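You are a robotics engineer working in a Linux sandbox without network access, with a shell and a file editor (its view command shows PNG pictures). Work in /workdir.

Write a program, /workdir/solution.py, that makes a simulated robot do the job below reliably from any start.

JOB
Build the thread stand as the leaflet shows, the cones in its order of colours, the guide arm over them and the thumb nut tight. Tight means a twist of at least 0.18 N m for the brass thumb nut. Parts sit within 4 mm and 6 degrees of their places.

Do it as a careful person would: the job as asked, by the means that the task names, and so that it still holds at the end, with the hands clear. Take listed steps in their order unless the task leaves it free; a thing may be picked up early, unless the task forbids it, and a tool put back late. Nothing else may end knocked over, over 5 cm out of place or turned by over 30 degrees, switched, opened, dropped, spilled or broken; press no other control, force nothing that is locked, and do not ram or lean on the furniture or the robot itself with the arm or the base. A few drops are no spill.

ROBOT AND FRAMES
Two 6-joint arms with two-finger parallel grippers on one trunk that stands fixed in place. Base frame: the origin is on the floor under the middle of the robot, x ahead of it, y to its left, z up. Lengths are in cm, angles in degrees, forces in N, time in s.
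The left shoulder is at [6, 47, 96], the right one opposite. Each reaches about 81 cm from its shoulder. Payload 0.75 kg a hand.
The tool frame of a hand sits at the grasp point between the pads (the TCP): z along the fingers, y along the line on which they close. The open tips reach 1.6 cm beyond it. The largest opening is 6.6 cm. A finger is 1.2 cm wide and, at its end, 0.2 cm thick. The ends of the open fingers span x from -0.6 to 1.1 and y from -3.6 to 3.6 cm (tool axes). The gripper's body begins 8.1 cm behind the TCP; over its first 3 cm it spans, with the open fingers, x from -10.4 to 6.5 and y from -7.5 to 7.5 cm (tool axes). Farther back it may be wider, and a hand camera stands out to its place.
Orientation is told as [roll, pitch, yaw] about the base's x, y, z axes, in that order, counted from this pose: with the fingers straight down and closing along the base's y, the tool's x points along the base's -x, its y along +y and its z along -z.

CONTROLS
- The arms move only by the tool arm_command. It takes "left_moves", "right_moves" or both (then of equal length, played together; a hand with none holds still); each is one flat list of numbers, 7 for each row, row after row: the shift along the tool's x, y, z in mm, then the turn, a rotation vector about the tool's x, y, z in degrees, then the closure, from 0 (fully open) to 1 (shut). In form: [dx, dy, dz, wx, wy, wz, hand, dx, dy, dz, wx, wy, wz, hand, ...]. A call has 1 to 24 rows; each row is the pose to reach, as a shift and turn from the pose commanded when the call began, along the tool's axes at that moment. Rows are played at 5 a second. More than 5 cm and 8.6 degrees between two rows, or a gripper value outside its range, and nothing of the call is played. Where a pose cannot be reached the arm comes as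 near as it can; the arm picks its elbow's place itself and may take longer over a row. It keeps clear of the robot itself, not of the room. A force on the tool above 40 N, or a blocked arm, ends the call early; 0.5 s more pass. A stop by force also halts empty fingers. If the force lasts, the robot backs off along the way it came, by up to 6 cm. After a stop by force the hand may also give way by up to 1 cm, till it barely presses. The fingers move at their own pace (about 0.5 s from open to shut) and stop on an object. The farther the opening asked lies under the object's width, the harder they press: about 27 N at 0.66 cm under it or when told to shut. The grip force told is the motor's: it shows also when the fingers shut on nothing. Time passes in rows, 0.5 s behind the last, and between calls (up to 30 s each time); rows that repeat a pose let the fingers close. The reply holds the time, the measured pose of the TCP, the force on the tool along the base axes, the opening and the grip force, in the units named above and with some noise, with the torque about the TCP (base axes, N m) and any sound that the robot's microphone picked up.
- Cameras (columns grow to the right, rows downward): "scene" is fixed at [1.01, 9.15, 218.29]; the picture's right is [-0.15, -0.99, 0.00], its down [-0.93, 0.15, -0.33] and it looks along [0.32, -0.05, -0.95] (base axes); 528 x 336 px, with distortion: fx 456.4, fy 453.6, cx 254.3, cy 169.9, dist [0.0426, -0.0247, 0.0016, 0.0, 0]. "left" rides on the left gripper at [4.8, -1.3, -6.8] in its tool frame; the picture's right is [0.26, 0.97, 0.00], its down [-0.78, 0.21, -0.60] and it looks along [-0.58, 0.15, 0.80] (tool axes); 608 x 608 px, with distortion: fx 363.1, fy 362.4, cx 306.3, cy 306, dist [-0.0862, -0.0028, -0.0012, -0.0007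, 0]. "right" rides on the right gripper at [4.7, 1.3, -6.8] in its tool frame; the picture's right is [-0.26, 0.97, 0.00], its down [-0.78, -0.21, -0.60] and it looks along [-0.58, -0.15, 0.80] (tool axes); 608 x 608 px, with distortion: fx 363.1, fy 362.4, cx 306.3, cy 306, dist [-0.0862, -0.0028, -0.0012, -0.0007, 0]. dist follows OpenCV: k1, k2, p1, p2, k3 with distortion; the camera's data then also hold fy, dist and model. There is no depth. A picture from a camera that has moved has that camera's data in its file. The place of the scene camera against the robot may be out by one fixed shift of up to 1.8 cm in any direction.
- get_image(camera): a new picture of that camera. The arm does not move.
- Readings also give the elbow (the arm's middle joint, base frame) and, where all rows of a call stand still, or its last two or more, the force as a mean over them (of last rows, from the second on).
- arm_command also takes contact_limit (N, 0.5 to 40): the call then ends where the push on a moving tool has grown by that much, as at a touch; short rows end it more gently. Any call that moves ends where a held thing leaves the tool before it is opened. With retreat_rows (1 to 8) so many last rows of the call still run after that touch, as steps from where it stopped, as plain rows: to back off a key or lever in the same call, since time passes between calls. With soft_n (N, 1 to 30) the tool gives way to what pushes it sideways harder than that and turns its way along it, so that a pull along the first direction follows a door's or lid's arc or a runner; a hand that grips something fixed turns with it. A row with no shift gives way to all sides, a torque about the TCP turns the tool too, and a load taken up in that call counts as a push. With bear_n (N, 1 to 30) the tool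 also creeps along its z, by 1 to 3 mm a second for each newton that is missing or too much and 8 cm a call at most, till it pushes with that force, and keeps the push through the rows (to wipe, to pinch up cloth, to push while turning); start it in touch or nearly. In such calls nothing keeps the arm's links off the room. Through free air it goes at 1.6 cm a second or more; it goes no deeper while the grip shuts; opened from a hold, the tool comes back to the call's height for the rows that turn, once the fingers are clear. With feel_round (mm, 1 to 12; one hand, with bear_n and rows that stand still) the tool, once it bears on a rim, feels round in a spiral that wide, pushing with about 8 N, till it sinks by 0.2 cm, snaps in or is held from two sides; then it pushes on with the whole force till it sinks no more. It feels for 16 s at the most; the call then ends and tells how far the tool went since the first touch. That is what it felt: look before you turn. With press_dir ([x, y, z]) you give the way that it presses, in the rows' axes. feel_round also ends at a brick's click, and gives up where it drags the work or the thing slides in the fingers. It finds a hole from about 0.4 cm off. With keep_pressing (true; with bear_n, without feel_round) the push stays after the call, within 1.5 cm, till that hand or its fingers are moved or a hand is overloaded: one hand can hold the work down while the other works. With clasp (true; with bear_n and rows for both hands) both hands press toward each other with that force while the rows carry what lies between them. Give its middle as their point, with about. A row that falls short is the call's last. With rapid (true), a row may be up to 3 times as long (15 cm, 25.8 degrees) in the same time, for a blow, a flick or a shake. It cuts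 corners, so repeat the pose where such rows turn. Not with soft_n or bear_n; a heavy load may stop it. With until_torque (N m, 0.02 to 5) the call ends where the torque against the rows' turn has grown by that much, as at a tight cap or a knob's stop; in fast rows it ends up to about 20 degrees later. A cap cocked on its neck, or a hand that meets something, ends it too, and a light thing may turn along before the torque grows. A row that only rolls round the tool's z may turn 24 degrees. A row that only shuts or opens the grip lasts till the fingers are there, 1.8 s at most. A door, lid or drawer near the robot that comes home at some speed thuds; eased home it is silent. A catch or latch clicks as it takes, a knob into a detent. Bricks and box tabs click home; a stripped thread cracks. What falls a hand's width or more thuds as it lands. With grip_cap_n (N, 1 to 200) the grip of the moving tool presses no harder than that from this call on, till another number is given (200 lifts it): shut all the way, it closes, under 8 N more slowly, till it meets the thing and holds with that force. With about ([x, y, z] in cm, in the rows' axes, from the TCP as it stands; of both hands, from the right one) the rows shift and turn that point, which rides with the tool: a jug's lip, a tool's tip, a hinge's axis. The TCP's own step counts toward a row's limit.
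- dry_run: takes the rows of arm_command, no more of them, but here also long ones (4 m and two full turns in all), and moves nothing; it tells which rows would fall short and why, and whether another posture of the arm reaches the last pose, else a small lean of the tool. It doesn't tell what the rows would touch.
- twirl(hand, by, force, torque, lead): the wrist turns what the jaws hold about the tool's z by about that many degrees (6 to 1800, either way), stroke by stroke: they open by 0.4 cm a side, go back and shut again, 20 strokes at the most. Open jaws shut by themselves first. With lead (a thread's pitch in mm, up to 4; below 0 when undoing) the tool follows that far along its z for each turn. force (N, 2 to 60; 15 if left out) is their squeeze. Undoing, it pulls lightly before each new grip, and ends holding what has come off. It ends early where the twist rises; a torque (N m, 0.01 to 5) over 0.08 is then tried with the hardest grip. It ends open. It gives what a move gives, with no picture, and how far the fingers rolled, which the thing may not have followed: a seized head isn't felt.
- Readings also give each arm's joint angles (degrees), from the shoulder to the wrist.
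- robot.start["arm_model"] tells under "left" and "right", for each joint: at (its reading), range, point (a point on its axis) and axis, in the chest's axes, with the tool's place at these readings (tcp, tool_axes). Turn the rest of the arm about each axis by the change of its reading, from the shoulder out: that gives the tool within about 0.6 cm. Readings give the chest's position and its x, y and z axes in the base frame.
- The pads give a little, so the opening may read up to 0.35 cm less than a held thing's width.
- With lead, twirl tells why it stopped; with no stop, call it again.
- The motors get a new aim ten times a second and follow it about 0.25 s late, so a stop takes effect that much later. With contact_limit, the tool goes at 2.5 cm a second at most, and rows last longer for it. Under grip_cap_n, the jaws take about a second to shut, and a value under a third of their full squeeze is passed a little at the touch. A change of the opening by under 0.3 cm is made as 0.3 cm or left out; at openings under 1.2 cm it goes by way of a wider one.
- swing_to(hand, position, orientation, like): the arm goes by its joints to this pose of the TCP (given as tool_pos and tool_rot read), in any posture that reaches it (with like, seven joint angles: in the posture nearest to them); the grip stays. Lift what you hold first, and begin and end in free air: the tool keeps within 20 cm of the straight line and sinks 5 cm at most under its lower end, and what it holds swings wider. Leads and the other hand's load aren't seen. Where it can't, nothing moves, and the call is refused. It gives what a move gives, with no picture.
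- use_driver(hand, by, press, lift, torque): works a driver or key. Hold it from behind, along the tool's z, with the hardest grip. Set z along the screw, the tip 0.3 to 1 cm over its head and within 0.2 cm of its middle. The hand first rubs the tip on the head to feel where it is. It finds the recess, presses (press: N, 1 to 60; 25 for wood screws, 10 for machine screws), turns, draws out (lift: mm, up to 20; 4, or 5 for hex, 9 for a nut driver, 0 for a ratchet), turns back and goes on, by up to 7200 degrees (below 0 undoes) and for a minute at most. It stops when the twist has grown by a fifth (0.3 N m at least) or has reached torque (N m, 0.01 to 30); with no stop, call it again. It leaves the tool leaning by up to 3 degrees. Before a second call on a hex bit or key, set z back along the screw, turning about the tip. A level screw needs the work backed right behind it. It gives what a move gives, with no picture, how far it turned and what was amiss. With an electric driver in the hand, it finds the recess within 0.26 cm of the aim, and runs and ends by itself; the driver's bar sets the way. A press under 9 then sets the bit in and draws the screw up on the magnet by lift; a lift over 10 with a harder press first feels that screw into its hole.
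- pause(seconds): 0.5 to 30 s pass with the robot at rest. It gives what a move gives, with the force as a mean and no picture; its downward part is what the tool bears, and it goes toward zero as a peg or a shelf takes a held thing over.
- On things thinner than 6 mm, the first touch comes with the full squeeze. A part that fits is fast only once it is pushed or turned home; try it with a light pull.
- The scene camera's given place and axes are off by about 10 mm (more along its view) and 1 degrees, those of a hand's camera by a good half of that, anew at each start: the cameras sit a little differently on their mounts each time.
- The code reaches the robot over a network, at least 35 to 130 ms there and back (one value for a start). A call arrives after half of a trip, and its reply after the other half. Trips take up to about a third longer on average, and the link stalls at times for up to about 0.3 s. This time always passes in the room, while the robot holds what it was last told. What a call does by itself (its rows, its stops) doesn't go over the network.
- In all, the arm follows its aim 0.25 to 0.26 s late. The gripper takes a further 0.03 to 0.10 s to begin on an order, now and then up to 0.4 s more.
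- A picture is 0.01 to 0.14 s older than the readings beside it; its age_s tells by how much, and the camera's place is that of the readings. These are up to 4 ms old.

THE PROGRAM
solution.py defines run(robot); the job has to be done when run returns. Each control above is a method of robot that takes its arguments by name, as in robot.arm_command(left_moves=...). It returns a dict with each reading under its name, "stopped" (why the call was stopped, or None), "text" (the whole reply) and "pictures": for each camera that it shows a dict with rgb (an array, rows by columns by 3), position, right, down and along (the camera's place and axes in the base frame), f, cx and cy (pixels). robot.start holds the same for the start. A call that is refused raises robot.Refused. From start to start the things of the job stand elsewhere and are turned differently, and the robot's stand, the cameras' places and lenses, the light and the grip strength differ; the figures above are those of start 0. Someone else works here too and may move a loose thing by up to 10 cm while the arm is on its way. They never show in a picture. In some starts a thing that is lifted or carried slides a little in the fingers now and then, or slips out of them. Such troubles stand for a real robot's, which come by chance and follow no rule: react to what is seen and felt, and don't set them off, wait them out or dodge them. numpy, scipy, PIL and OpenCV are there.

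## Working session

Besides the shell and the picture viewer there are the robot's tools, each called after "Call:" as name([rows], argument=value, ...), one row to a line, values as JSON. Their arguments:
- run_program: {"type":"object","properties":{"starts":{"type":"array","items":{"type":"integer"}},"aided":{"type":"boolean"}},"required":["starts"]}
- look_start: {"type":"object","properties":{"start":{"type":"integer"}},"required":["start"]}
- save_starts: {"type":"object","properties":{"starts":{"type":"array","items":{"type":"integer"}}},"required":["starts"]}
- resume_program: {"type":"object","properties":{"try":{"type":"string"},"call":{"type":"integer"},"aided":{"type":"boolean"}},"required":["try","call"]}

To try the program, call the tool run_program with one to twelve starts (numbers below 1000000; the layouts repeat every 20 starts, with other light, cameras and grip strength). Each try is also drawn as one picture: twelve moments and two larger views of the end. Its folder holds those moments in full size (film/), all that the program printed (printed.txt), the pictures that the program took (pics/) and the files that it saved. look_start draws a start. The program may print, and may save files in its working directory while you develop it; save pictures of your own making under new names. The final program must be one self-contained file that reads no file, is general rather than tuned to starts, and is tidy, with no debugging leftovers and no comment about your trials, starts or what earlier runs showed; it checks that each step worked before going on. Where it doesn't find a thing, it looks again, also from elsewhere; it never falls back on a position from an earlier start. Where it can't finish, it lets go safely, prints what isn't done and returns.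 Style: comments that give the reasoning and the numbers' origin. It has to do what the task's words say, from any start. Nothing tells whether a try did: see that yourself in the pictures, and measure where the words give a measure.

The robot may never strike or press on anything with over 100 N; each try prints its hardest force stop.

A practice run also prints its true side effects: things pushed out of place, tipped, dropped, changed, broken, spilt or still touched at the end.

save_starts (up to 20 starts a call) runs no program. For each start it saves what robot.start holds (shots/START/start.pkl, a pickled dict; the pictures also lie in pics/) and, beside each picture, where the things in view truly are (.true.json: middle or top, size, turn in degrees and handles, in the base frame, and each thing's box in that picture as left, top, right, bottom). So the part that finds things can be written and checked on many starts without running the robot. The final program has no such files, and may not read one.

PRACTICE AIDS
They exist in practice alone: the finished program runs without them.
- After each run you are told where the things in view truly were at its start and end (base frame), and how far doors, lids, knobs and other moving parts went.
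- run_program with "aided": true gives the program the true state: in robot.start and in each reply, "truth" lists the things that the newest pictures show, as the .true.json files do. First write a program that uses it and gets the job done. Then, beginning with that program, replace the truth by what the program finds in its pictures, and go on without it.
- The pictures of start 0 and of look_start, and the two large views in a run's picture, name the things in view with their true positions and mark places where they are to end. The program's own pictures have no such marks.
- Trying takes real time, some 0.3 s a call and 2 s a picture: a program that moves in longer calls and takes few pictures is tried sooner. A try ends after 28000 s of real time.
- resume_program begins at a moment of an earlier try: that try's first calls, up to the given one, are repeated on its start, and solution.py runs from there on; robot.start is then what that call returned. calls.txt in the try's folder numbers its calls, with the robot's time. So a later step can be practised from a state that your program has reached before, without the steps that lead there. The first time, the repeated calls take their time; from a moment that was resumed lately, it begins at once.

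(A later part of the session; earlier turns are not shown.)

```bash
cd /workdir; cat src/f_arm.py src/j_nut.py
```

```text
# ---------------------------------------------------------------------------------------------
# Moving an arm. The joints are soft and stick, so commands are worked out joint by joint.
# ---------------------------------------------------------------------------------------------

class Trouble(Exception):
    """A step didn't go as planned; whoever catches it looks again and starts that step anew."""


class Slipped(Trouble):
    """The part is no longer in the hand."""


class Refusal(Trouble):
    """The robot wouldn't take a call, and nothing has moved."""


OPEN = 6.6  # the largest opening


class Arm(ArmModel):
    def __init__(self, job, side):
        super().__init__(job.belief, job.robot.start, side)
        self.job = job
        self.load, self.load_width, self.grip, self.source = None, 0.0, None, None  # the part in hand, and how it was taken
        self.views = 0  # how often the hand's camera has seen that part sit as it does
        self.eyes = []  # the places to which its camera has been sent
        self.bias = np.zeros((2, 6))  # what this arm's friction adds to band(), going down and going up
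        self.way = np.zeros(6)  # the direction in which each joint last moved
        self.command, self.synced, self.closure = self.q + self.band(self.q, self.way), False, 0.0

    def band(self, q, way):
        """How far the command has to lead each joint (degrees) to move it `way`: gravity's sag and friction,
        as fitted to the readings of free moves. The shoulder's band alone is over 2 cm wide at the tool."""
        lever = self.kin.levers(q)
        sag = np.array([0, -0.07, -0.12, 0, -0.05, 0]) - np.array([0, 1.19, 0.36, 5.5, 2.5, 0]) * lever
        friction = np.array([0.15, 0.55 + 0.58 * abs(lever[1]), 0.42, 0.22, 0.25, 0.25])
        return sag + way * friction + self.bias[(way > 0).astype(int), np.arange(6)] * np.abs(way)

    def learn(self, before, free):
        """After a free move, what the joints that moved lag their command by is their band."""
        moved = (np.abs(self.q - before) > 0.15) & (np.sign(self.q - before) == self.way)
        miss = np.where(moved, self.command - self.q - self.band(self.q, self.way), 0)
        if not self.synced:
            self.command = self.command - miss
        elif free and abs(self.q[4]) > 8 and self.q[2] > 33 and np.abs(miss).max() < 1:  # a stretched arm doesn't keep to its command
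            self.bias[(self.way > 0).astype(int), np.arange(6)] += 0.4 * miss

    def steps(self, start, end, shift, turn):
        """Joint commands from one to another, so close that the tool goes at most so far (cm, degrees) between them."""
        twist = twist_between(self.kin.forward(start), self.kin.forward(end))
        count = max(np.linalg.norm(twist[:3]) / shift, np.linalg.norm(twist[3:]) / (turn * DEG), np.abs(end - start).max() / (2.5 * turn))
        return list(np.linspace(start, end, math.floor(count) + 2)[1:])

    def play(self, commands):
        """Run through joint commands, a row each (more where one would be too long), and give the reply."""
        commands = [step for a, b in zip([self.command] + commands, commands) for step in self.steps(a, b, 4.2, 7.8)]
        for first in range(0, len(commands), 24):
            start, rows = self.kin.forward(self.command), []
            for command in commands[first:first + 24]:
                step = inv(start) @ self.kin.forward(command)
                rows += [*step[:3, 3] * 10, *rotvec(step[:3, :3]) / DEG, self.closure]
            reply = self.job.call("arm_command", **{self.side + "_moves": [float(v) for v in rows]})
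            self.command = command
            if reply["stopped"]:
                self.stopped(reply)
        return reply

    def stopped(self, reply):
        """A call that ends early leaves the command near where the tool is; the next swing sets it anew."""
        self.command, self.synced = self.q + self.band(self.q, self.way), False
        self.check_grip()
        raise Trouble(f"the {self.side} arm was stopped: {reply['stopped']}")

    @property
    def has_lost_load(self):
        return self.load and self.width < self.load_width - min(0.6 * self.load_width, 0.8)

    def check_grip(self):
        if self.has_lost_load:
            raise Slipped(f"the {self.load.kind.name} slipped out of the {self.side} hand")

    def joints_along(self, A, B, like, splits=2):
        """The joints at pose B, led up to by those on the way from A where a joint has far to go."""
        q = self.joints_for(B, like)
        if q is not None and np.abs(q - like).max() < 14:
            return [q]
        if q is None or not splits:
            raise Trouble(f"the {self.side} arm can't follow the path")
        half = nudged(A, twist_between(A, B) / 2)
        first = self.joints_along(A, half, like, splits - 1)
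        return first + self.joints_along(half, B, first[-1], splits - 1)

    def follow(self, poses, free=True):
        """Lead the tool through true poses, one a row. A joint that has to turn round first gets a row in
        which only its command crosses the band, so that all joints start together and the path is straight."""
        before, path = self.q, [self.q]
        for A, B in zip([self.tool] + poses, poses):
            path += self.joints_along(A, B, path[-1])
        path, commands, command, way = np.array(path), [], self.command.copy(), self.way.copy()
        anchor = path[0].copy()  # where each joint is held by friction
        for k in range(1, len(path)):
            ahead = path[min(k + 2, len(path) - 1)] - anchor
            moving = np.abs(ahead) > 0.025
            turned = moving & (np.sign(ahead) != way)
            way = np.where(moving, np.sign(ahead), way)
            if turned[1]:
                commands.append(np.where(moving, anchor + self.band(anchor, 0.9 * way), command))
            command = np.where(moving, path[k] + self.band(path[k], way), command)
            anchor = np.where(moving, way * np.maximum(way * path[k], way * anchor), anchor)
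            commands.append(command)
        self.way = way
        reply = self.play(commands + commands[-1:])
        self.learn(before, free)
        return reply

    def line(self, goal, speed=8.0, free=True):
        """Go straight to a true pose at `speed` cm a second."""
        start = self.tool
        twist = twist_between(start, goal)
        rows = math.ceil(max(np.linalg.norm(twist[:3]) / (speed / 5), np.linalg.norm(twist[3:]) / (4 * DEG), 1))
        return self.follow([nudged(start, twist * k / rows) for k in range(1, rows + 1)], free)

    def rise(self, height, speed=5.0, free=False):
        """Go straight up. An arm that is too stretched for it also tips the hand toward level, which brings the wrist nearer."""
        for tip in (0, 2, 5, 9, 14):
            goal = raised(self.tool @ pose(None, PAD) @ pose(rot([0, -tip * DEG, 0])) @ pose(None, -PAD), height)
            if allowed(self, self.joints_for(goal)):
                return self.line(goal, speed, free=free)

    def miss(self, goal, point=(0, 0, 0)):
        """The twist that still parts the tool from a goal, told at a point of the tool's frame."""
        at = pose(None, point)
        return twist_between(self.tool @ at, goal @ at)

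    def sparing(self, goal, point):
        """The goal or, where the shoulder would have to turn round for a small step, the nearest pose without it.
        Crossing the shoulder's band shakes the other joints, and the wrist can put the point in place as well."""
        weights = np.array([1, 1, 0.4, 5, 5, 5])  # a degree of lean counts like 0.09 cm
        slope, miss = carried(self.kin.jacobian(self.q), self.tool[:3, :3] @ point), self.miss(goal, point)
        if not -0.6 < np.linalg.solve(slope, miss)[1] * self.way[1] < 0:
            return goal
        slope[:, 1] = 0
        step = np.linalg.lstsq(slope * weights[:, None], miss * weights, rcond=None)[0]
        return self.true_pose(self.q + step) if np.linalg.norm((miss - slope @ step) * weights) < 0.08 else goal

    def settle(self, goal, within=0.1, point=(0, 0, 0), speed=8.0, tries=4):
        """Go to a pose, and correct by the readings. Height counts less: it is the loosest and matters least.
        Where a correction gains little, friction is higher than reckoned, and the next one aims beyond the goal."""
        aim, last = goal, np.inf
        for _ in range(tries):
            self.line(self.sparing(aim, point), speed)
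            miss = np.linalg.norm(self.miss(goal, point) * [1, 1, 0.4, 8, 8, 8])
            if miss < within:
                return
            if 0.7 * last < miss < 0.6:
                aim = nudged(aim, 0.7 * self.miss(goal))
            last = miss

    def swing_command(self, q, start):
        way = np.where(np.abs(q - start) > 0.05, np.sign(q - start), self.way)
        return q + self.band(q, way), way

    def swing(self, q, splits=3):
        """Go by the joints. A swing that the robot refuses as a whole is asked for in halves."""
        before = self.q
        command, way = self.swing_command(q, before)
        if self.synced and min(before[2], q[2]) < 42 and min(before[4], q[4]) > 10:
            # A stretched arm reads its own friction and inertia as a great force, so it goes slowly, in rows.
            self.way = way
            self.play(self.steps(self.command, command, 2.4, 6) + [command])
            return self.learn(before, False)
        T = self.kin.forward(command)
        try:
            reply = self.job.call("swing_to", hand=self.side, position=T[:3, 3].tolist(), orientation=to_rpy(T[:3, :3]).tolist(),
                                  like=np.insert(command, 2, 0).tolist())
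        except Refusal:
            if not splits:
                raise
            self.swing((before + q) / 2, splits - 1)
            return self.swing(q, splits - 1)
        self.command, self.way, self.synced = command, way, True
        if reply["stopped"]:
            self.stopped(reply)
        self.learn(before, False)

    @property
    def opening(self):
        return OPEN * (1 - self.closure)

    def set_opening(self, width):
        """The fingers take 0.5 s for their whole way and may start 0.5 s late: three rows and the call's tail."""
        closure = float(np.clip(1 - width / OPEN, 0, 1))
        if abs(closure - self.closure) > 0.01:
            self.closure = closure
            self.play([self.command] * 3)


# ---------------------------------------------------------------------------------------------
# Screwing the thumb nut down
# ---------------------------------------------------------------------------------------------

TIGHT = 0.18  # N m, as the job says


class Spanner:
    """The nut is too far out for an upright hand, so a tilted one swings round the stud in strokes.

    The pads limit the twist. They slip on the nut at about 0.01 N m for each newton of grip, which is
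    enough for the job and too little to harm an M6 thread."""
    # With the pads' middle under 0.95 cm up the nut, the finger tips drag the guide arm along; over 1.8 cm they miss the knurls.
    GRIP, HOME = Grip((0, 0, 1.33), 2.74), MAST_SHOULDER + HUB_TOP
    FIRM = 0.12  # N m; twice what it takes to turn the nut while it runs free
    ASKEW = 3.0  # degrees; with the mast's lean, that takes the guide arm's middle 3 mm from its place

    def __init__(self, hands, nut):
        """Choose the arm and tilt for a wide swing with little tilt, and mark the headings along it at which the twist is read."""
        self.hands, self.nut, self.guide, room = hands, nut, hands.scene.one(GUIDE), hands.room_at(nut.seat)
        options = [(sweep(arm, room, self.GRIP, nut.seat.at(self.HOME), tilt), arm, tilt) for arm in hands.arms for tilt in TILTS]
        options = [(headings, arm, tilt) for headings, arm, tilt in options
                   if len(headings) > 4 and stance(arm, room, self.GRIP, nut.place, np.median(headings), tilt, hover(NUT, self.GRIP))]
        if not options:
            raise Trouble("neither hand can turn the thumb nut")
        headings, self.arm, self.tilt = max(options, key=lambda option: np.ptp(option[0]) - 2.2 * option[2])
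        # The twist swings up and down with the knurls every 30 degrees, so it takes four readings 14 degrees apart to tell it.
        self.marks = np.linspace(headings[0], headings[-1], max(round(np.ptp(headings) / 14), 4) + 1)
        self.middle, self.gap = np.mean(headings), 0.0

    def at(self, heading, shift=(0, 0, 0)):
        return pose(None, shift) @ self.GRIP.tool(self.nut.place, heading, self.tilt)

    @property
    def heading(self):
        return bearing(self.arm.tool[:3, 2] - self.arm.tool[:3, 0])

    def turn_to(self, heading, shift=(0, 0, 0)):
        """Swing round the stud; gives the twist about it that is read at the end (N m)."""
        arm, turn = self.arm, wrapped(heading - self.heading)
        headings = self.heading + np.linspace(0, turn, math.floor(abs(turn) / 7.5) + 2)[1:]
        reply = arm.follow([self.at(heading, shift) for heading in headings], free=arm.opening > 0)
        lever = (arm.tool[:3, 3] - self.nut.place[:3, 3]) / 100
        return reply[arm.side + "_torque"][2] + np.cross(lever, reply[arm.side + "_wrist_force"])[2]

    def look(self):
        """See how far the nut still is over the guide arm's hub, and how the guide arm is turned."""
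        self.hands.scene.jostle(self.nut.seat.parent)
        self.guide.loosen(spread(0, [0, 0, 2]))
        for doubt in (0.03, 0.3):
            self.nut.loosen(spread([0, 0, doubt], 0))
            if self.hands.sees(self.nut, self.arm):
                self.gap = self.hands.offset(self.nut, self.nut.seat)[0][2] - self.HOME
                return
        raise Trouble("the thumb nut doesn't show on the stud")

    def grip_at(self, mark):
        """A stretched arm overdoes small corrections, so a miss is made good by a new swing with another aim."""
        arm, trim = self.arm, np.zeros(3)
        for _ in range(5):
            self.turn_to(mark, trim)
            self.look()
            miss = arm.miss(self.at(mark), PAD)[:3]
            if np.abs(miss).max() < 0.33:
                arm.set_opening(0)
                if abs(arm.miss(self.at(mark), PAD)[2]) < 0.45 and self.GRIP.fits(arm.width):
                    return
                self.let_go()
            trim += 0.7 * miss
            self.turn_to(mark + math.copysign(22, self.middle - mark), trim)
        raise Trouble("the fingers don't get a fair grip on the thumb nut")

    def let_go(self):
        self.arm.set_opening(self.GRIP.width + SLACK)

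    def idle_stroke(self):
        """What the joints' own friction reads as at the marks."""
        self.turn_to(self.marks[0])
        return [self.turn_to(mark) for mark in self.marks[1:]]

    def turn_gripping(self, heading):
        """Turn with the nut between the pads; gives the twist, or None if the nut has walked out between them.
        While it is high on the stud, a push of 2 N makes the thread take hold."""
        width = self.arm.width
        try:
            twist = self.turn_to(heading, -0.25 * UP * (self.gap > 0.35))
        except Trouble:
            if self.arm.width > width - 0.15:
                raise
        return twist if self.arm.width > width - 0.15 else None

    def stroke(self, first, idle):
        """Grip at a mark and turn till the swing ends, the nut stands or it is lost. Gives the last four twists if they are firm."""
        twists, firm = [], False
        self.grip_at(self.marks[first])
        for mark, friction in zip(self.marks[first + 1:], idle[first:]):
            twist = self.turn_gripping(mark)
            if twist is None:
                break
            twists.append(twist - friction)
            firm = np.mean(twists[-4:]) > self.FIRM
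            if firm and len(twists) > 3:
                self.turn_gripping(self.heading + 2.5)  # takes the mast back to the middle of its play
                break
        if not firm:
            self.nut.place = raised(self.nut.place, -THREAD * (self.marks[first] - mark) / 360 * (self.gap > 0))
        self.let_go()
        return twists[-4:] * int(firm)

    def straighten(self):
        """If the guide arm has been clamped askew, slacken the nut until its own weight squares it on the
        mast again; tells whether that was needed."""
        for strokes in range(5):
            self.look()
            if abs(self.hands.skew(self.guide)) < self.ASKEW or self.gap > 0.3:
                break
            self.grip_at(self.marks[-1])
            self.turn_to(self.marks[0])
            self.let_go()
        return strokes > 0

    def screw_down(self):
        """Gives the twist that the nut has withstood on the guide arm."""
        hands, arm = self.hands, self.arm
        hands.part, arm.grip = self.nut, self.GRIP
        hands.park(hands.other(arm))
        hands.travel(arm, arm.joints_for(self.at(self.middle, UP * hover(NUT, self.GRIP))))
        self.let_go()
        self.look()
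        arm.settle(self.at(self.middle), 0.2, PAD, speed=5)
        idle = np.median([self.idle_stroke() for _ in range(3)], 0)
        twists, twist, slackenings = [], 0.0, 0  # the twists of the latest strokes, as long as each was firm
        for _ in range(round(1.5 * (self.nut.seat.height - self.HOME) / THREAD * 360 / np.ptp(self.marks)) + 20):
            latest = self.stroke((len(self.marks) - 5) // 2 * bool(twists), idle)
            twists = twists + latest if latest else []
            if twists and slackenings < 3 and self.straighten():
                twists, slackenings = [], slackenings + 1
            # The thread keeps the highest twist that it has had. A single reading may be 0.04 N m off, so a fifth of them have to vouch for it.
            twist = np.quantile(twists, 0.8) if len(twists) > 15 and self.gap < 0.3 else 0.0
            if twist > TIGHT + 0.04 or len(twists) > 31:
                break
        self.turn_to(self.middle)
        arm.rise(hover(NUT, self.GRIP))
        return twist
```

```bash
cd /workdir; cat src/g_room.py src/h_plan.py
```

```text
# ---------------------------------------------------------------------------------------------
# Clearance: the arm as balls (x, y, z, radius), everything else as upright rounded boxes
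# ---------------------------------------------------------------------------------------------

def block_balls(x0, x1, y0, y1, z0, z1):
    low, high = np.array([x0, y0, z0]), np.array([x1, y1, z1])
    inset = (high - low).min() / 2
    rows = [np.linspace(a + inset, b - inset, math.ceil((b - a - 2 * inset) / inset - 1e-6) + 1) for a, b in zip(low, high)]
    return [(*centre, 1.2 * inset) for centre in itertools.product(*rows)]


def finger_balls():
    """Rows of balls across the finger, which tapers to an edge 1 cm wide and 0.17 cm thick."""
    balls = []
    for z in (1.5, 1.05, 0.5, -0.15, -0.9, -1.8, -2.8, -4.0, -5.3, -6.8):
        x0, x1, y0, y1 = (np.interp(z, [-8.1, -5.5, 1.65], v) for v in ([-1.9, -2.7, -0.16], [1.9, 2.7, 0.83], [0.3, 0.4, 0], [2.8, 3.1, 0.17]))
        r = (y1 - y0) / 2
        balls += [(x, y0 + r, z, r + 0.03) for x in np.linspace(x0 + 0.8 * r, x1 - 0.8 * r, 4)]
    return np.array(balls)


FINGER_BALLS = finger_balls()
BODY_BALLS = np.array([ball for block in HAND_BLOCKS for ball in block_balls(*block)])
LINK_RADIUS = 4.2  # of the arm's links with their motors
FAR = 100.0  # the gap to what isn't there


def hand_balls(tool, width):
    """The balls of the fingers, then those of the hand's body."""
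    finger = FINGER_BALLS + [0, width / 2, 0, 0]
    balls = np.vstack([finger, finger * [1, -1, 1, 1], BODY_BALLS])
    return np.c_[apply(tool, balls[:, :3]), balls[:, 3]]


def link_balls(arm, q):
    """The tool's pose, and the balls of the forearm and the upper arm's far half."""
    tool, points, _ = arm.kin.chain(q + arm.errors[arm.ZEROS])
    shoulder, elbow, wrist = apply(arm.mount(), points[[1, 2, 4]])
    centres = np.vstack([np.linspace(wrist, elbow, 7), np.linspace(elbow, shoulder, 7)[1:4]])
    return arm.mount() @ tool, np.c_[centres, np.full(len(centres), LINK_RADIUS)]


def outline_balls(kind, place):
    points = kind.shape.points[::max(len(kind.shape.points) // 150, 1)]
    return np.c_[apply(place, points), np.full(len(points), 0.2)]


def load_balls(arm, tool):
    return outline_balls(arm.load.kind, tool @ arm.load.place) if arm.load else np.zeros((0, 4))


def arm_balls(arm, q, width):
    """A coarse stand-in for a whole arm with its load, for the other one to keep clear of."""
    tool, links = link_balls(arm, q)
    fingers, body = np.split(hand_balls(tool, width), [2 * len(FINGER_BALLS)])
    return np.vstack([fingers[3::4], body, links, load_balls(arm, tool)[::4]])


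class Room:
    """What an arm has to keep clear of. Gaps are given less the margin that each sort of neighbour needs."""
    TRUNK = cuboid(-25, 12, -62, 62, -BENCH_HEIGHT, 14)  # the robot's own stand, below the shoulders

    def __init__(self, scene, but=(), balls=None, to_come=(), surroundings=True):
        placed = [(thing.kind, thing.place) for thing in scene.things if thing not in but and not thing.holder]
        solids = [(place @ frame, size) for kind, place in [*placed, *to_come] for frame, size in kind.solids]
        solids += scene.unknown_solids() * surroundings + [self.TRUNK]
        back = np.array([inv(frame) for frame, _ in solids])
        self.turn, self.shift = back[:, :3, :3].reshape(-1, 3), back[:, :3, 3]
        self.size, self.balls = np.array([size for _, size in solids], float), balls

    def distances(self, balls):
        """From each ball to the nearest solid."""
        local = np.abs((balls[:, :3] @ self.turn.T).reshape(len(balls), -1, 3) + self.shift) - self.size[:, :3]
        x, y, z = local[..., 0], local[..., 1], local[..., 2]
        side = np.hypot(np.maximum(x, 0), np.maximum(y, 0)) + np.minimum(np.maximum(x, y), 0) - self.size[:, 3]
        return (np.hypot(np.maximum(side, 0), np.maximum(z, 0)) + np.minimum(np.maximum(side, z), 0)).min(1) - balls[:, 3]

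    def gaps(self, arm, q, width, loaded=False, tips_low=False):
        """The least room left round the arm: toward the things, and toward the other arm."""
        tool, links = link_balls(arm, q)
        balls = np.vstack([hand_balls(tool, width), links] + [load_balls(arm, tool)] * loaded)
        floor = balls[:, 2] - balls[:, 3]
        body = slice(2 * len(FINGER_BALLS), 2 * len(FINGER_BALLS) + len(BODY_BALLS) + len(links))
        gaps = np.minimum(self.distances(balls), np.inf if tips_low else floor)
        # The body is known less well than the fingers, and swings wider for the same error.
        gaps[body] = np.minimum(gaps[body], floor[body]) - 0.4
        if self.balls is None:
            return np.array([gaps.min(), FAR])
        mine = np.vstack([balls[3:body.start:4], balls[body], balls[body.stop::4]])
        apart = np.linalg.norm(mine[:, None, :3] - self.balls[:, :3], axis=2) - mine[:, 3:] - self.balls[:, 3]
        return np.array([gaps.min(), apart.min() - 3])  # 3 cm between the arms keeps the robot's own guard from stepping in

    def gap(self, arm, q, width, **options):
        return self.gaps(arm, q, width, **options).min()


def allowed(arm, q):
    """Inside the joints' ranges with room for the bands, and not so stretched that the elbow loses its say."""
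    return q is not None and q[2] > 17 and (q > arm.kin.range[:, 0] + 4).all() and (q < arm.kin.range[:, 1] - 4).all()


def route(arm, goal, room, rng):
    """Joint waypoints to `goal` with 2 cm to spare (less only near tight ends), or None."""
    start = arm.q

    def gaps(q):
        return room.gaps(arm, q, arm.width, loaded=True)

    def corners(q):
        tool = arm.true_pose(q)
        return np.vstack([tool[:3, 3], load_balls(arm, tool)[::10, :3]])

    ends = [(corners(q), gaps(q)) for q in (start, goal)]
    if ends[1][1].min() < -0.3:
        return None

    def clear(a, b):
        first = arm.command if a is start else a + arm.band(a, np.sign(a - start))
        last, way = arm.swing_command(b, a)
        steps = math.ceil(np.abs((b - a) * [1, 1, 0.8, 0.3, 0.35, 0.3]).max() / 1.5) + 1
        for s in sorted(np.arange(1, steps) / steps, key=lambda s: abs(s - 0.5)):
            # Friction holds a joint until its command has crossed the band.
            q = first + s * (last - first) - (last - b)
            q = np.where((q - a) * way > 0, q, a)
            needed = [tight - 0.25 * np.abs(tight) + 0.25 * np.linalg.norm(corners(q) - end, axis=1).max() - 0.05 for end, tight in ends]
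            if (gaps(q) < np.minimum(np.minimum(*needed), 2.0)).any():
                return False
        return True

    def lifted(q, height, back=0.0):
        """The same hand higher up and drawn back toward the shoulder, the farther where the reach asks for it."""
        T = arm.true_pose(q)
        for more in (0, 4, 8, 14):
            via = arm.joints_for(pose(T[:3, :3], T[:3, 3] + UP * height - (back + more) * unit((T[:3, 3] - arm.kin.shoulder) * [1, 1, 0])), q)
            if allowed(arm, via):
                return via
        return q

    options = [[]] + [[lifted((start + goal) / 2, h)] for h in (5, 10, 16)]
    for a, b in sorted(itertools.product((0, 4, 9, 16, 24), repeat=2), key=sum)[1:]:
        options.append([lifted(q, h) for q, h in ((start, a), (goal, b)) if h])
    options += [[lifted(start, h, back)] for h in (0, 5) for back in (6, 14)]
    for _ in range(80):
        middle = (start + goal) / 2 + rng.normal([0, -15, 5, 0, 0, 0], [18, 12, 18, 10, 15, 10])
        if allowed(arm, middle):
            leaving, arriving = (lifted(q, rng.uniform(1, 14), max(rng.uniform(-10, 12), 0)) for q in (start, goal))
            options.append([leaving, middle, arriving])
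    for vias in options:
        path = [start] + vias + [goal]
        if all(gaps(via).min() > 0.5 for via in vias) and all(clear(a, b) for a, b in zip(path, path[1:])):
            return path[1:]
    return None


# ---------------------------------------------------------------------------------------------
# Planning: which arm takes a part, by what grip, with what tilt and heading
# ---------------------------------------------------------------------------------------------

PAD = np.array([0.33, 0.0, 1.0])  # middle of the pads' ends in the tool's frame, 0.65 cm behind the tips
SLACK = 1.5  # how much wider than a part the fingers open round it


class Grip:
    """The pads' place on a part, its width there, and the hand's heading against the part (None: any)."""

    def __init__(self, point, width, facing=None, cost=0.0):
        self.point, self.width, self.facing, self.cost = np.array(point, float), width, facing, cost

    def fits(self, width):
        return self.width - 0.55 < width < self.width + 0.3  # the pads give by up to 0.35 cm

    def tool(self, place, heading, tilt):
        R = grip_axes(heading, tilt)
        return pose(R, apply(place, self.point) - R @ PAD)


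# The finger tips stay 0.3 cm above whatever lies under them. Tall parts are taken near the top, from
# where they hang straight; the guide arm as near to its hub and to its weight's middle as reach allows.
GRIPS = {
    SPINDLE: [Grip((0, 0, 8.2), 0.8)],
    DISH: [Grip((0, 0, 1.35), 2.0)],
    SLEEVE: [Grip((0, 0, 2.1), 2.95)],
    CONE: [Grip((0, 0, 7.4), 4.4)],
    NUT: [Grip((0, 0, 1.1), 2.74)],
    MAST: [Grip((0, 0, 17.6), 1.2, 0), Grip((0, 0, 20.1), 0.78, 0, 0.5)] + [Grip((0, 0, 21.7), 0.58, f, 2.0) for f in (30, 45, 60)],
    GUIDE: [Grip((-3.3, 0, 1.05), 1.2, f) for f in (0, 180)] + [Grip((0, 0, 1.2), 2.4, f, 0.3) for f in (0, 180)]
    + [Grip((-SOCKET_X, y, 1.05), 1.4, f, 0.5 + 0.15 * abs(y)) for y in (-5, -2.2, 2.2, 5) for f in (90, -90)],
}
TILTS = (0, 10, 20, 28, 36, 43, 50, 56, 64, 72)


class Seat:
    """Where a part is to go: `height` up the axis of a frame on its parent (of the room, without one).
    At each of the `entries`, the highest first, its foot has to find a hole or a peg."""

    def __init__(self, parent, frame, height, *entries):
        self.parent, self.frame, self.height, self.entries = parent, frame, height, entries
        self.entry = max(entries, default=height)

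    def at(self, height):
        return (self.parent.world if self.parent else np.eye(4)) @ self.frame @ pose(None, UP * height)

    @property
    def place(self):
        return self.at(self.height)

    def linked(self):
        return self.parent.frame(self.frame @ pose(None, UP * self.height))


class Stance:
    """A way to come straight down on a place with a grip."""

    def __init__(self, arm, grip, heading, tilt, joints, cost):
        self.arm, self.grip, self.heading, self.tilt, self.joints, self.cost = arm, grip, heading, tilt, joints, cost


def stance(arm, room, grip, place, heading, tilt, rise):
    """Judge one way to stand over a place, from the grip itself up to `rise`; None if it won't do."""
    tool, joints = grip.tool(place, heading, tilt), []
    for height in np.linspace(0, rise, math.ceil(rise / 3) + 1):
        joints.append(arm.joints_for(raised(tool, height), joints[-1] if joints else None))
        if not allowed(arm, joints[-1]):
            return None
    joints = np.array(joints)
    straight, stretch = np.abs(joints[:, 4]).min(), joints[:, 2].min()
    # With the wrist nearly straight, two of its joints would have to whirl to keep the tool's axes.
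    if straight < 9 or np.abs(np.diff(joints, axis=0)).max() > 22:
        return None
    gap = np.inf
    for q in joints:
        gap = min(gap, room.gap(arm, q, grip.width + SLACK, tips_low=True))
        if gap < 0.15:
            return None
    # Each term is about 1 where a stance begins to be a nuisance. With the elbow under 28 degrees, steps of a millimetre fail.
    cost = (tilt / 45) ** 2 + 3 * max(1.3 - gap, 0) ** 2 + max(45 - stretch, 0) ** 2 / 400 + max(28 - stretch, 0) / 2 + max(20 - straight, 0) / 12
    return Stance(arm, grip, heading, tilt, joints, cost + np.abs(joints[0, [3, 5]]).sum() / 250)


def best_stance(arm, room, kind, grip, place, tilt, rise):
    if grip.facing is None:
        headings = bearing(place[:3, 3] - arm.kin.shoulder) + np.arange(-100, 101, 12.5)
    else:
        headings = bearing(place[:3, 0]) + grip.facing + np.arange(0, 360, kind.symmetry)
    options = (stance(arm, room, grip, place, heading, tilt, rise) for heading in headings)
    return min(filter(None, options), key=lambda option: option.cost, default=None)


def stances(arms, room, kind, place, seat=None):
    """The best stance over a place for each arm, grip and tilt that has one."""
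    found = {}
    for arm, grip, tilt in itertools.product(arms, GRIPS[kind], TILTS):
        found[arm, grip, tilt] = best_stance(arm, room, kind, grip, place, tilt, max(hover(kind, grip), clearing(seat)))
    return {key: option for key, option in found.items() if option}


def best_carry(taking, giving):
    """The cheapest pair of stances that share arm, grip and tilt, so that the part stays upright."""
    pairs = [(taking[key].cost + giving[key].cost + key[1].cost, taking[key], giving[key]) for key in taking if key in giving]
    return min(pairs, key=lambda pair: pair[0], default=(np.inf, None, None))


def hover(kind, grip):
    """How far above its grip the hand waits, with the finger tips 2.8 cm over the part."""
    return kind.height - grip.point[2] + 3.5


def clearing(seat):
    """How far a part has to rise to be 2 cm clear of its seat."""
    return 2 + (seat.entry - seat.height if seat else 0)


def sweep(arm, room, grip, place, tilt):
    """The headings, highest first, through which a tilted hand can swing round an upright axis."""
    middle = bearing(place[:3, 3] - arm.kin.shoulder)

    def within_reach(heading):
        joints = [arm.joints_for(raised(grip.tool(place, heading, tilt), height)) for height in (0, 1)]
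        return all(allowed(arm, q) and q[2] > 28 and abs(q[4]) > 14 and room.gap(arm, q, grip.width + SLACK) > 1 for q in joints)

    sides = [list(itertools.takewhile(within_reach, middle + way * np.arange(0, 70, 3.5))) for way in (1, -1)]
    return np.array(sides[0][:0:-1] + sides[1])
```

```bash
cd /workdir; grep -n -B14 -A12 "slipped" runs/017_start51/dbg.txt | cut -c1-190 | head -70; sed -n 105,122p runs/017_start51/calls.txt | cut -c1-220
```

```text
119-    o50 l 
120-   offset [-0.03 -0.04  0.95] lean 0.6 yaw -0.0 entry 3.20 height 1.00
121-   #110 swing l [ 57.  20. 114. -15.   6.  18.] miss [-0.03 -0.02 -0.38  0.94  0.25 -1.14]
122-   #110 open l 6.6 t203 F[4.9, -8.3, -2.8] M[0.18, 0.05, 0.02] w6.61 g0
123-TAKE #110 spin14 [ 50.09 -24.69   0.57] right tilt 0 heading 27 grip [0.  0.  8.2] cost 0.0 cpu 97
124-   #111 swing r [26. 33. 76.  1. 72. -1.] miss [ 0.12  0.08 -0.18 -0.11 -0.03  0.03]
125-   #111 open r 2.3 t204 F[11.3, 5.8, -0.3] M[-0.14, 0.12, -0.02] w2.27 g0
126-    o51 r 
127-   #113 line r z12.4 miss [-0.16 -0.13 -0.05] [0.03 0.07 0.16] t206 F[3.3, 1.2, 3.7] M[-0.1, 0.2, 0.07] w2.27 g0
128-    o52 r 
129-   #115 line r z9.8 miss [-0.09 -0.01 -0.08] [0.03 0.16 0.28] t208 F[2.6, 2.0, 4.0] M[-0.08, 0.2, -0.02] w2.27 g0
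130-    o53 r 
131-   #117 open r 0.0 t210 F[5.0, 3.4, 9.7] M[-0.11, 0.2, 0.01] w0.66 g29
132-STOPPED stopped in row 6 (right hand): the held thing left the tool; the commanded pose is now the measured one
133:TROUBLE in follow 118 Slipped the spindle slipped out of the right hand
134:PRINT #118 the spindle slipped out of the right hand
135-   #118 open l 6.6 t212 F[0.7, -1.5, 0.5] M[0.22, 0.08, 0.0] w6.61 g0
136-LOSE spin14 [ 50.06 -24.74   5.1 ]
137-   #119 open r 1.5 t214 F[1.8, 1.3, 0.7] M[-0.02, 0.06, -0.02] w1.50 g0
138-PRINT #119 no spindle is to be found for the open seats
139-   #119 open l 6.6 t214 F[0.3, -1.8, 1.2] M[0.19, 0.03, -0.03] w6.61 g0
140-   #119 open r 1.5 t214 F[1.8, 1.3, 0.7] M[-0.02, 0.06, -0.02] w1.50 g0
141-PRINT #119 no spindle is to be found for the open seats
142-   #119 open l 6.6 t214 F[0.3, -1.8, 1.2] M[0.19, 0.03, -0.03] w6.61 g0
143-   #119 open r 1.5 t214 F[1.8, 1.3, 0.7] M[-0.02, 0.06, -0.02] w1.50 g0
144-PRINT #119 no spindle is to be found for the open seats
145-   #119 open l 6.6 t214 F[0.3, -1.8, 1.2] M[0.19, 0.03, -0.03] w6.61 g0
146-   #119 open r 1.5 t214 F[1.8, 1.3, 0.7] M[-0.02, 0.06, -0.02] w1.50 g0
105 192.7 s get_image
106 196.6 s arm_command
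107 198.4 s arm_command
108 198.4 s get_image
109 198.5 s get_image
110 202.6 s swing_to
111 203.7 s swing_to
112 203.8 s get_image
113 205.8 s arm_command
114 205.8 s get_image
115 207.7 s arm_command
116 207.8 s get_image
117 209.9 s arm_command
118 212.2 s arm_command
119 213.6 s arm_command
120 220.9 s swing_to
121 220.9 s get_image
122 223.8 s swing_to
```

```bash
cd /workdir; cat src/c_vision.py src/d_belief.py
```

```text
# ---------------------------------------------------------------------------------------------
# Pictures: colour classes, edges, and the fit of a shape to them
# ---------------------------------------------------------------------------------------------

def above(value, limit, softness):
    return np.clip(0.5 + (value - limit) / (2 * softness), 0, 1)


def pick(image, px):
    return cv2.remap(image, px.astype(np.float32), None, cv2.INTER_LINEAR, borderMode=cv2.BORDER_CONSTANT)


class View:
    """One picture, and the maps that are drawn from it."""
    # Brightness, and red-green and yellow-blue weighted up: shadows change the first, things all three.
    CHANNELS = np.array([[0.33, 0.34, 0.33], [0.7, -0.7, 0.0], [0.45, 0.45, -0.9]], np.float32)

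    def __init__(self, picture):
        self.rgb, self.lens = np.asarray(picture["rgb"], np.float32), Lens(picture)
        self.size = np.array(self.rgb.shape[1::-1])
        self.colour = cv2.GaussianBlur(self.rgb @ self.CHANNELS.T, (0, 0), 0.7)
        self.grain = 0.74 * float(np.median(np.abs(self.colour[2:, :, 0] - self.colour[:-2, :, 0])))
        self.free = np.ones(self.rgb.shape[:2], np.float32)  # 0 where the fingers are
        self.bench_colour, self.maps = np.full(3, 160, np.float32), {}

    def inside(self, px, border=4):
        return ((px > border) & (px < self.size - 1 - border)).all(-1)

    def balanced(self):
        """Log colour against the bench's grey, which takes out exposure and colour cast."""
        if "balanced" not in self.maps:
            self.maps["balanced"] = np.log((cv2.GaussianBlur(self.rgb, (0, 0), 1.0) + 6) / (self.bench_colour + 6))
        return self.maps["balanced"]

    def paint(self, name):
        """How surely each pixel is of a colour class; the limits lie halfway between bench and part."""
        if name not in self.maps:
            tone = self.balanced()
            light, chroma = tone.max(2), tone.max(2) - tone.min(2)
            self.maps[name] = {
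                "black": lambda: above(-light, 0.65, 0.15) * above(-chroma, -0.4, 0.1),
                "white": lambda: above(light, 0.12, 0.06) * above(-chroma, -0.25, 0.08),
                "slate": lambda: above(tone[..., 2] - tone[..., 0], 0.11, 0.04) * above(-chroma, -0.55, 0.1) * above(light, -1.0, 0.15),
                "vivid": lambda: above(chroma, 0.42, 0.12) * above(light, -1.1, 0.15),
            }[name]()
        return self.maps[name]

    def field(self, paint, level):
        """For the coarse search, at 1 / 2 ** level of the size: the colour class's slope (1 across a clean
        border) and the direction of edges as a doubled angle (of length 1 on a clean edge)."""
        if (paint, level) not in self.maps:
            def shrunk(image, scale):
                return cv2.resize(image, None, fx=1 / scale, fy=1 / scale, interpolation=cv2.INTER_AREA)

            def slopes(image):
                return cv2.Sobel(image, -1, 1, 0) / 8, cv2.Sobel(image, -1, 0, 1) / 8

            fine = 2 ** max(level - 1, 0)
            gx, gy = slopes(shrunk(self.colour, fine))
            xx, xy, yy = (gx * gx).sum(2), (gx * gy).sum(2), (gy * gy).sum(2)
            floor = 2 * self.grain / fine + 0.025 * shrunk(self.colour[..., 0], fine) + 0.5
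            lines = shrunk(np.dstack([xx - yy, 2 * xy]) / (xx + yy + floor ** 2)[..., None], 2 ** level / fine)
            borders = np.dstack(slopes(shrunk(self.paint(paint), 2 ** level))) if paint else np.zeros_like(lines)
            # The ends of the rods, which have no colour class, are best seen in front of the fingers.
            free = cv2.erode(shrunk(self.free, 2 ** level), np.ones((3, 3)))[..., None] if paint else 1
            self.maps[paint, level] = cv2.GaussianBlur(np.dstack([3.5 * borders, 1.3 * lines]) * free, (0, 0), 1.1)
        return self.maps[paint, level]

    def steps_across(self, px, normal, reach):
        """Sub-pixel offsets of the colour steps along each normal, and their strengths (0 to 1)."""
        line = px[:, None] + normal[:, None] * np.arange(-reach - 2, reach + 3)[None, :, None]
        along = np.c_[-normal[:, 1], normal[:, 0]][:, None]
        strips = [cv2.remap(self.colour, (line + along * u).astype(np.float32), None, cv2.INTER_LINEAR,
                            borderMode=cv2.BORDER_REPLICATE) for u in (-1.5, 0, 1.5)]
        mean = sum(strips) / 3
        slope = np.linalg.norm(mean[:, 2:] - mean[:, :-2], axis=2) / 2
        # A step counts for less if it is lost in the grain or crosses the predicted edge.
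        crossing = np.linalg.norm(strips[2] - strips[0], axis=2)[:, 1:-1] / 3
        floor = 1.5 * self.grain + 0.012 * mean[:, 1:-1, 0] + 0.3
        strength = slope ** 2 / (slope ** 2 + (2 * crossing) ** 2 + (2 * floor) ** 2)
        left, mid, right = slope[:, :-2], slope[:, 1:-1], slope[:, 2:]
        peak = (mid > left) & (mid >= right)
        shift = np.where(peak, 0.5 * (left - right) / np.minimum(left - 2 * mid + right, -1e-6), 0)
        # Of two steps close together the steeper one is more likely the thing's own edge.
        rank = np.sqrt(mid / (cv2.dilate(mid, np.ones((1, 9), np.uint8)) + 1e-6))
        return np.arange(-reach, reach + 1) + shift, np.where(peak, strength[:, 1:-1] * rank, 0)


def hidden_by(screens, eye, points):
    """Which points the screens, each (shape, pose, margin), hide from the eye."""
    hidden = np.zeros(len(points), bool)
    for shape, place, margin in screens if len(points) else ():
        back = inv(place)
        hidden |= shape.hides(apply(back, eye), apply(back, points), margin)
    return hidden


class Edges:
    """The edge samples of one placed shape that a camera can see."""

    def __init__(self, view, camera, shape, place, screens):
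        self.view, self.camera = view, camera
        to_camera, eye = inv(camera) @ place, apply(inv(place), camera[:3, 3])
        index, outline = shape.showing(eye)
        keep = ~shape.hides(eye, shape.points[index] + shape.sunk[index, None] * UP, -0.03)
        index, outline = index[keep], outline[keep]
        local = apply(to_camera, shape.points[index])
        keep = (local[:, 2] > 1) & view.inside(view.lens.project(local))
        keep[keep] = ~hidden_by(screens, camera[:3, 3], apply(place, shape.points[index[keep]] + shape.sunk[index[keep], None] * UP))
        self.share = keep.sum() / max(len(keep), 1)
        self.index, outline = index[keep], outline[keep]
        self.points = shape.points[self.index]
        self.px = view.lens.project(local[keep])
        step = view.lens.project(apply(to_camera, self.points + shape.steps[self.index])) - self.px
        length = np.linalg.norm(step, axis=1) + 1e-9
        self.normal = np.c_[step[:, 1], -step[:, 0]] / length[:, None]
        self.weight = np.minimum(length / 8, 1.0)  # samples nearer than 8 pixels share their errors
        # Normals point outward: away from the face that is turned to the eye.
        left, right = shape.left[self.index], shape.right[self.index]
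        rays = unit(eye - self.points + 1e-9)
        outward = left * np.abs((right * rays).sum(1))[:, None] + right * np.abs((left * rays).sum(1))[:, None]
        out = view.lens.project(apply(to_camera, self.points + 0.02 * unit(outward + 1e-9))) - self.px
        self.normal *= np.where((out * self.normal).sum(1) < 0, -1, 1)[:, None]
        # The rim is the part of the outline with no more of the shape itself behind it.
        beyond = eye + 3 * (self.points + 0.12 * unit(outward + 1e-9) - eye)
        self.rim = outline & ~shape.hides(eye, beyond, 0.0)
        # Errors that samples share, however many there are: blur shifts or fattens the outline by some 0.4
        # pixels, the thing may be a little fatter than its model, and each 2.5 cm of edge has an error of its own.
        self.rough = shape.rough * view.lens.f[0] / local[keep, 2]
        sides = np.round(np.arctan2(*self.normal.T) / (math.pi / 2)) % 4
        patch = np.unique(np.floor(self.points / 2.5 + 0.3) @ [4, 400, 40000] + sides, return_inverse=True)[1]
        self.shared = np.c_[0.4 * self.normal, 0.4 * self.rim, 0.5 * self.rough * outline,
                            np.eye(patch.max(initial=-1) + 1)[patch] * np.hypot(0.25, self.rough)[:, None]]

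    def motion(self, place):
        """Each sample's pixel, and how a twist of the shape moves it (samples x 2 x 6)."""
        world = apply(place, self.points)
        local = apply(inv(self.camera), world)
        px = self.view.lens.project(local)
        slope = np.stack([self.view.lens.project(local + 0.01 * axis) - px for axis in self.camera[:3, :3]], 2) / 0.01
        return px, np.concatenate([slope, np.cross((world - place[:3, 3])[:, None], slope)], 2)

    def search(self, paint, place, root, rng):
        """The twist, within the doubt `root` @ normal noise, that lays the samples best on the picture.

        A swarm of guesses is scored on ever sharper maps; the best of each round breed the next."""
        chosen = rng.choice(len(self.px), min(len(self.px), 160), False, self.weight / self.weight.sum())
        px, slope = (a[chosen] for a in self.motion(place))
        slope = (slope @ root).reshape(-1, 6)
        stiffness = slope.T @ slope / len(px)  # squared pixels for each unit of doubt
        nx, ny = self.normal[chosen].T
        pattern = np.c_[-nx * self.rim[chosen], -ny * self.rim[chosen], nx * nx - ny * ny, 2 * nx * ny].astype(np.float32)
        top = int(np.clip(round(math.log2(math.sqrt(np.trace(stiffness)) / 4 + 1e-9)), 0, 3))
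        swarm = 1.3 * rng.standard_normal((2500, 6))
        for level, width in [(top, 2.0)] + [(k, 1.2) for k in range(top, -1, -1)] + [(0, 0.6)]:
            spots = (px + (swarm @ slope.T).reshape(len(swarm), -1, 2) + 0.5) / 2 ** level - 0.5
            score = pick(self.view.field(paint, level), spots).reshape(len(swarm), -1) @ pattern.ravel() / len(px)
            best = swarm[np.argsort(0.008 * (swarm ** 2).sum(1) - score)[:30]]
            step = np.linalg.cholesky(np.linalg.inv(4 * np.eye(6) + stiffness / (width * 2 ** level) ** 2))
            swarm = np.vstack([best, np.repeat(best, 30, 0) + rng.standard_normal((900, 6)) @ step.T])
        return root @ swarm[0]

    def match(self, place, steps, width):
        """Information and pull on the shape's twist from the colour steps within `width` pixels."""
        px, slope = self.motion(place)
        miss = steps[0] - ((px - self.px) * self.normal).sum(1)[:, None]
        share = steps[1] * np.exp(-0.5 * miss ** 2 / (width ** 2 + 0.5 * self.rough[:, None] ** 2))
        total = share.sum(1)
        self.support = total / (total + 0.25)
        rows = np.c_[(slope * self.normal[..., None]).sum(1), self.shared]
        weighted = rows.T * self.weight * self.support / max(0.8 * width, 1.0) ** 2
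        H, pull = weighted @ rows, weighted @ ((share * miss).sum(1) / (total + 1e-9))
        gain = H[:6, 6:] @ np.linalg.inv(H[6:, 6:] + np.eye(len(H) - 6))
        return H[:6, :6] - gain @ H[6:, :6], pull[:6] - gain @ pull[6:]


class Fit:
    """Where a picture shows a shape that is expected at `place`, with the covariance `doubt`."""
    LEAST = 5  # independent samples, 40 pixels of edge; with fewer the shape counts as out of view

    def __init__(self, view, camera, shape, paint, place, doubt, screens, rng):
        self.in_view, self.support, self.contrast, self.share, self.evidence, self.surprise = False, 0.0, 0.0, 0.0, 0.0, 0.0
        values, vectors = np.linalg.eigh(doubt)
        root = vectors * np.sqrt(np.maximum(values, 0))
        expected, edges = place, Edges(view, camera, shape, place, screens)
        if edges.weight.sum() < self.LEAST:
            return
        self.in_view, self.share = True, edges.share
        self.blur = math.sqrt(((edges.motion(place)[1] @ root) ** 2).sum() / len(edges.px))
        for scale in [1.0] * (self.blur > 2) + [5 / self.blur] * (self.blur > 15):
            place = nudged(place, edges.search(paint, place, root * scale, rng))
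            edges = Edges(view, camera, shape, place, screens)
            if edges.weight.sum() < self.LEAST:
                return
        steps = view.steps_across(edges.px, edges.normal, 8)
        for width in (2.5, 2.5, 1.8, 1.8, 1.2, 1.2, 1.2):
            H, pull = edges.match(place, steps, width)
            so_far = twist_between(expected, place)
            doubts = np.linalg.solve(np.eye(6) + root.T @ H @ root, root.T @ (pull + H @ so_far))
            place = nudged(expected, root @ doubts)
        self.information, self.pull = edges.match(place, steps, 1.2)
        self.place, self.edges, self.surprise, self.share = place, edges, np.linalg.norm(doubts), edges.share
        self.support = np.average(edges.support, weights=edges.weight)
        self.evidence = edges.weight @ (edges.support - 0.25)  # grain and clutter alone give a support of 0.25
        if paint and edges.rim.any():
            px, normal = edges.motion(place)[0][edges.rim], edges.normal[edges.rim]
            inner, outer = (pick(view.paint(paint), (px + s * normal)[None])[0] for s in (-3, 3))
            self.contrast = np.average(inner - outer, weights=edges.weight[edges.rim])


# ---------------------------------------------------------------------------------------------
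# Belief: one Kalman filter over the arms' errors and the poses of all things.
# Its frame is the robot's base frame, lowered so that the bench's top is z = 0.
# ---------------------------------------------------------------------------------------------

BENCH_HEIGHT, BENCH_HEIGHT_DOUBT = 74.0, 2.0  # a desk's height; the first picture of the base measures it


class Belief:
    def __init__(self):
        self.cov, self.owners = np.zeros((0, 0)), []

    def enrol(self, owner, size):
        owner.slot = slice(len(self.cov), len(self.cov) + size)
        self.cov = np.pad(self.cov, (0, size))
        self.owners.append(owner)

    def drop_last(self):
        kept = self.owners.pop().slot.start
        self.cov = self.cov[:kept, :kept].copy()

    def renew(self, slot, cov, link=None):
        """Give a slot a new value: `link` @ state plus noise of covariance `cov`."""
        link = np.zeros((len(cov), len(self.cov))) if link is None else link
        across = link @ self.cov
        self.cov[slot, :], self.cov[:, slot] = across, across.T
        self.cov[slot, slot] = across @ link.T + cov

    def blank(self):
        return np.zeros((6, len(self.cov)))

    def absorb(self, relation, seen, information, pull):
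        """Take in that a shape was `seen` at a pose; `relation` tells the expected pose and its slope."""
        done = np.zeros(len(self.cov))
        for _ in range(3):  # the first errors are degrees large, so the step is taken anew from where it led
            expected, slope = relation()
            across = self.cov @ slope.T
            gain = across @ np.linalg.inv(np.eye(6) + information @ slope @ across)
            step = gain @ (pull + information @ (twist_between(expected, seen) + slope @ done)) - done
            for owner in self.owners:
                owner.nudge(step[owner.slot])
            done += step
        self.cov -= gain @ information @ across.T
        self.cov = (self.cov + self.cov.T) / 2


def held_against(frame, reference):
    """A relation for Belief.absorb: a frame's pose, told as if the reference stayed where it is now."""
    was = reference()[0]

    def relation():
        (place, slope), (now, reference_slope) = frame(), reference()
        return was @ inv(now) @ place, slope - carried(reference_slope, place[:3, 3] - now[:3, 3])

    return relation


class Thing:
    """Something on the bench or in a hand; `place` is then its pose in that hand's frame."""

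    def __init__(self, belief, kind, place, doubt, link=None):
        self.belief, self.kind, self.place = belief, kind, place
        self.holder, self.seat, self.hue = None, None, np.zeros(3)
        self.sightings, self.misses = 0, 0
        belief.enrol(self, 6)
        belief.renew(self.slot, doubt, None if link is None else np.pad(link, ((0, 0), (0, 6))))

    def nudge(self, twist):
        self.place = nudged(self.place, twist)

    @property
    def world(self):
        return self.holder.tool @ self.place if self.holder else self.place

    def frame(self, offset=np.eye(4)):
        """The pose of a frame fixed to the thing, and how the filter's state moves it."""
        if self.holder:
            tool, slope = self.holder.frame()
            slope = carried(slope, tool[:3, :3] @ self.place[:3, 3])
        else:
            tool, slope = np.eye(4), self.belief.blank()
        slope[:, self.slot] = both_ways(tool[:3, :3])
        world = tool @ self.place
        return world @ offset, carried(slope, world[:3, :3] @ offset[:3, 3])

    def loosen(self, doubt):
        self.belief.cov[self.slot, self.slot] += doubt

    def move_to(self, place, link, doubt):
        """Give the thing a new place, which shares the errors that `link` tells of."""
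        self.place, self.holder, self.misses = place, None, 0
        self.belief.renew(self.slot, doubt, link)


class ArmModel:
    """Where a hand and its camera truly are, given what the motors read.

    The errors are joint zeros (degrees), the shift and lean of the arm's mount, a remainder that changes
    as the arm moves on, and the camera's seat. Their sizes follow the robot's data sheet."""
    ZEROS, MOUNT, REST, SEAT = slice(0, 6), slice(6, 12), slice(12, 18), slice(18, 24)
    REMAINDER = spread(0.05, 0.1)

    def __init__(self, belief, start, side):
        self.belief, self.side, self.kin = belief, side, Kinematics(start, side)
        self.errors, self.seatings = np.zeros(24), 0
        self.errors[8] = -BENCH_HEIGHT
        belief.enrol(self, 24)
        cov = np.zeros((24, 24))
        cov[self.ZEROS, self.ZEROS] = np.diag(np.array([0.9, 0.9, 0.9, 2.7, 2.7, 2.7]) ** 2)
        cov[self.MOUNT, self.MOUNT] = spread(0.4, [0.35, 0.35, 0])
        cov[self.REST, self.REST] = self.REMAINDER
        cov[self.SEAT, self.SEAT] = spread([0.35, 0.35, 0.85], 0.35)
        belief.renew(self.slot, cov)
        self.q = np.array(start[side + "_joint angles"])[Kinematics.JOINTS]
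        self.take_readings(start)
        self.pairs = [(self.reading, camera_pose(start["pictures"][side]))]  # each picture's place, with the reading before it
        self.seat = inv(self.reading) @ self.pairs[0][1]

    def nudge(self, step):
        self.errors += step

    def take_readings(self, reply):
        self.width = reply[self.side + "_width"]
        self.reading = pose(from_rpy(reply[self.side + "_tool_rot"]), reply[self.side + "_tool_pos"])
        self.read_at(self.reading, np.array(reply[self.side + "_joint angles"])[Kinematics.JOINTS])

    def read_picture(self, picture):
        """The joints creep after a move, so the reading is renewed from the camera's place in a picture. That place
        is the tool's reading moved by one offset in the tool's frame and a small one in the base frame."""
        self.pairs.append((self.reading, camera_pose(picture)))
        slopes = np.vstack([np.c_[tool[:3, :3], np.eye(3)] for tool, _ in self.pairs] + [0.1 * np.eye(6)[3:]])
        gaps = np.concatenate([(camera - tool)[:3, 3] for tool, camera in self.pairs] + [np.zeros(3)])
        on_tool, on_base = np.split(np.linalg.lstsq(slopes, gaps, rcond=None)[0], 2)
        self.read_at(pose(None, -on_base) @ camera_pose(picture) @ inv(pose(self.seat[:3, :3], on_tool)), self.q)

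    def read_at(self, reading, q):
        q = self.kin.refined(q, reading)
        # What the model leaves unexplained stays much the same nearby, and is new some 25 degrees on.
        kept = math.exp(-np.linalg.norm(q - self.q) / 25)
        rest = np.arange(self.slot.start, self.slot.stop)[self.REST]
        link = self.belief.blank()
        link[:, rest] = kept * np.eye(6)
        self.belief.renew(slice(rest[0], rest[-1] + 1), (1 - kept ** 2) * self.REMAINDER, link)
        self.errors[self.REST] *= kept
        zeros = np.arange(self.slot.start, self.slot.stop)[self.ZEROS]
        self.belief.cov[zeros, zeros] += (1 - kept) * 0.03 ** 2
        self.q = q

    def mount(self):
        about = pose(None, self.kin.shoulder)
        return nudged(about, self.errors[self.MOUNT]) @ inv(about)

    def true_pose(self, q):
        return nudged(self.mount() @ self.kin.forward(q + self.errors[self.ZEROS]), self.errors[self.REST])

    def joints_for(self, T, like=None):
        """The readings at which the tool is truly at T, or None if that is out of reach."""
        q = self.kin.inverse(inv(self.mount()) @ nudged(T, -self.errors[self.REST]))
        if q is None:
            return None
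        return (q if like is None else self.kin.nearest(q, like)) - self.errors[self.ZEROS]

    @property
    def tool(self):
        return self.true_pose(self.q)

    def frame(self):
        tool, slope = self.tool, self.belief.blank()
        slope[:, self.slot][:, self.ZEROS] = self.kin.jacobian(self.q + self.errors[self.ZEROS])
        slope[:, self.slot][:, self.MOUNT] = carried(np.eye(6), tool[:3, 3] - apply(self.mount(), self.kin.shoulder))
        slope[:, self.slot][:, self.REST] = np.eye(6)
        return tool, slope

    def camera_seat(self):
        return self.seat @ nudged(np.eye(4), self.errors[self.SEAT])

    def camera_frame(self):
        tool, slope = self.frame()
        camera = tool @ self.camera_seat()
        slope = carried(slope, camera[:3, 3] - tool[:3, 3])
        slope[:, self.slot][:, self.SEAT] = both_ways(camera[:3, :3])
        return camera, slope

    def fingers(self, tool):
        return [(shape, tool @ pose(None, [0, side * self.width / 2, 0])) for shape, side in zip(FINGERS, (1, -1))]
```

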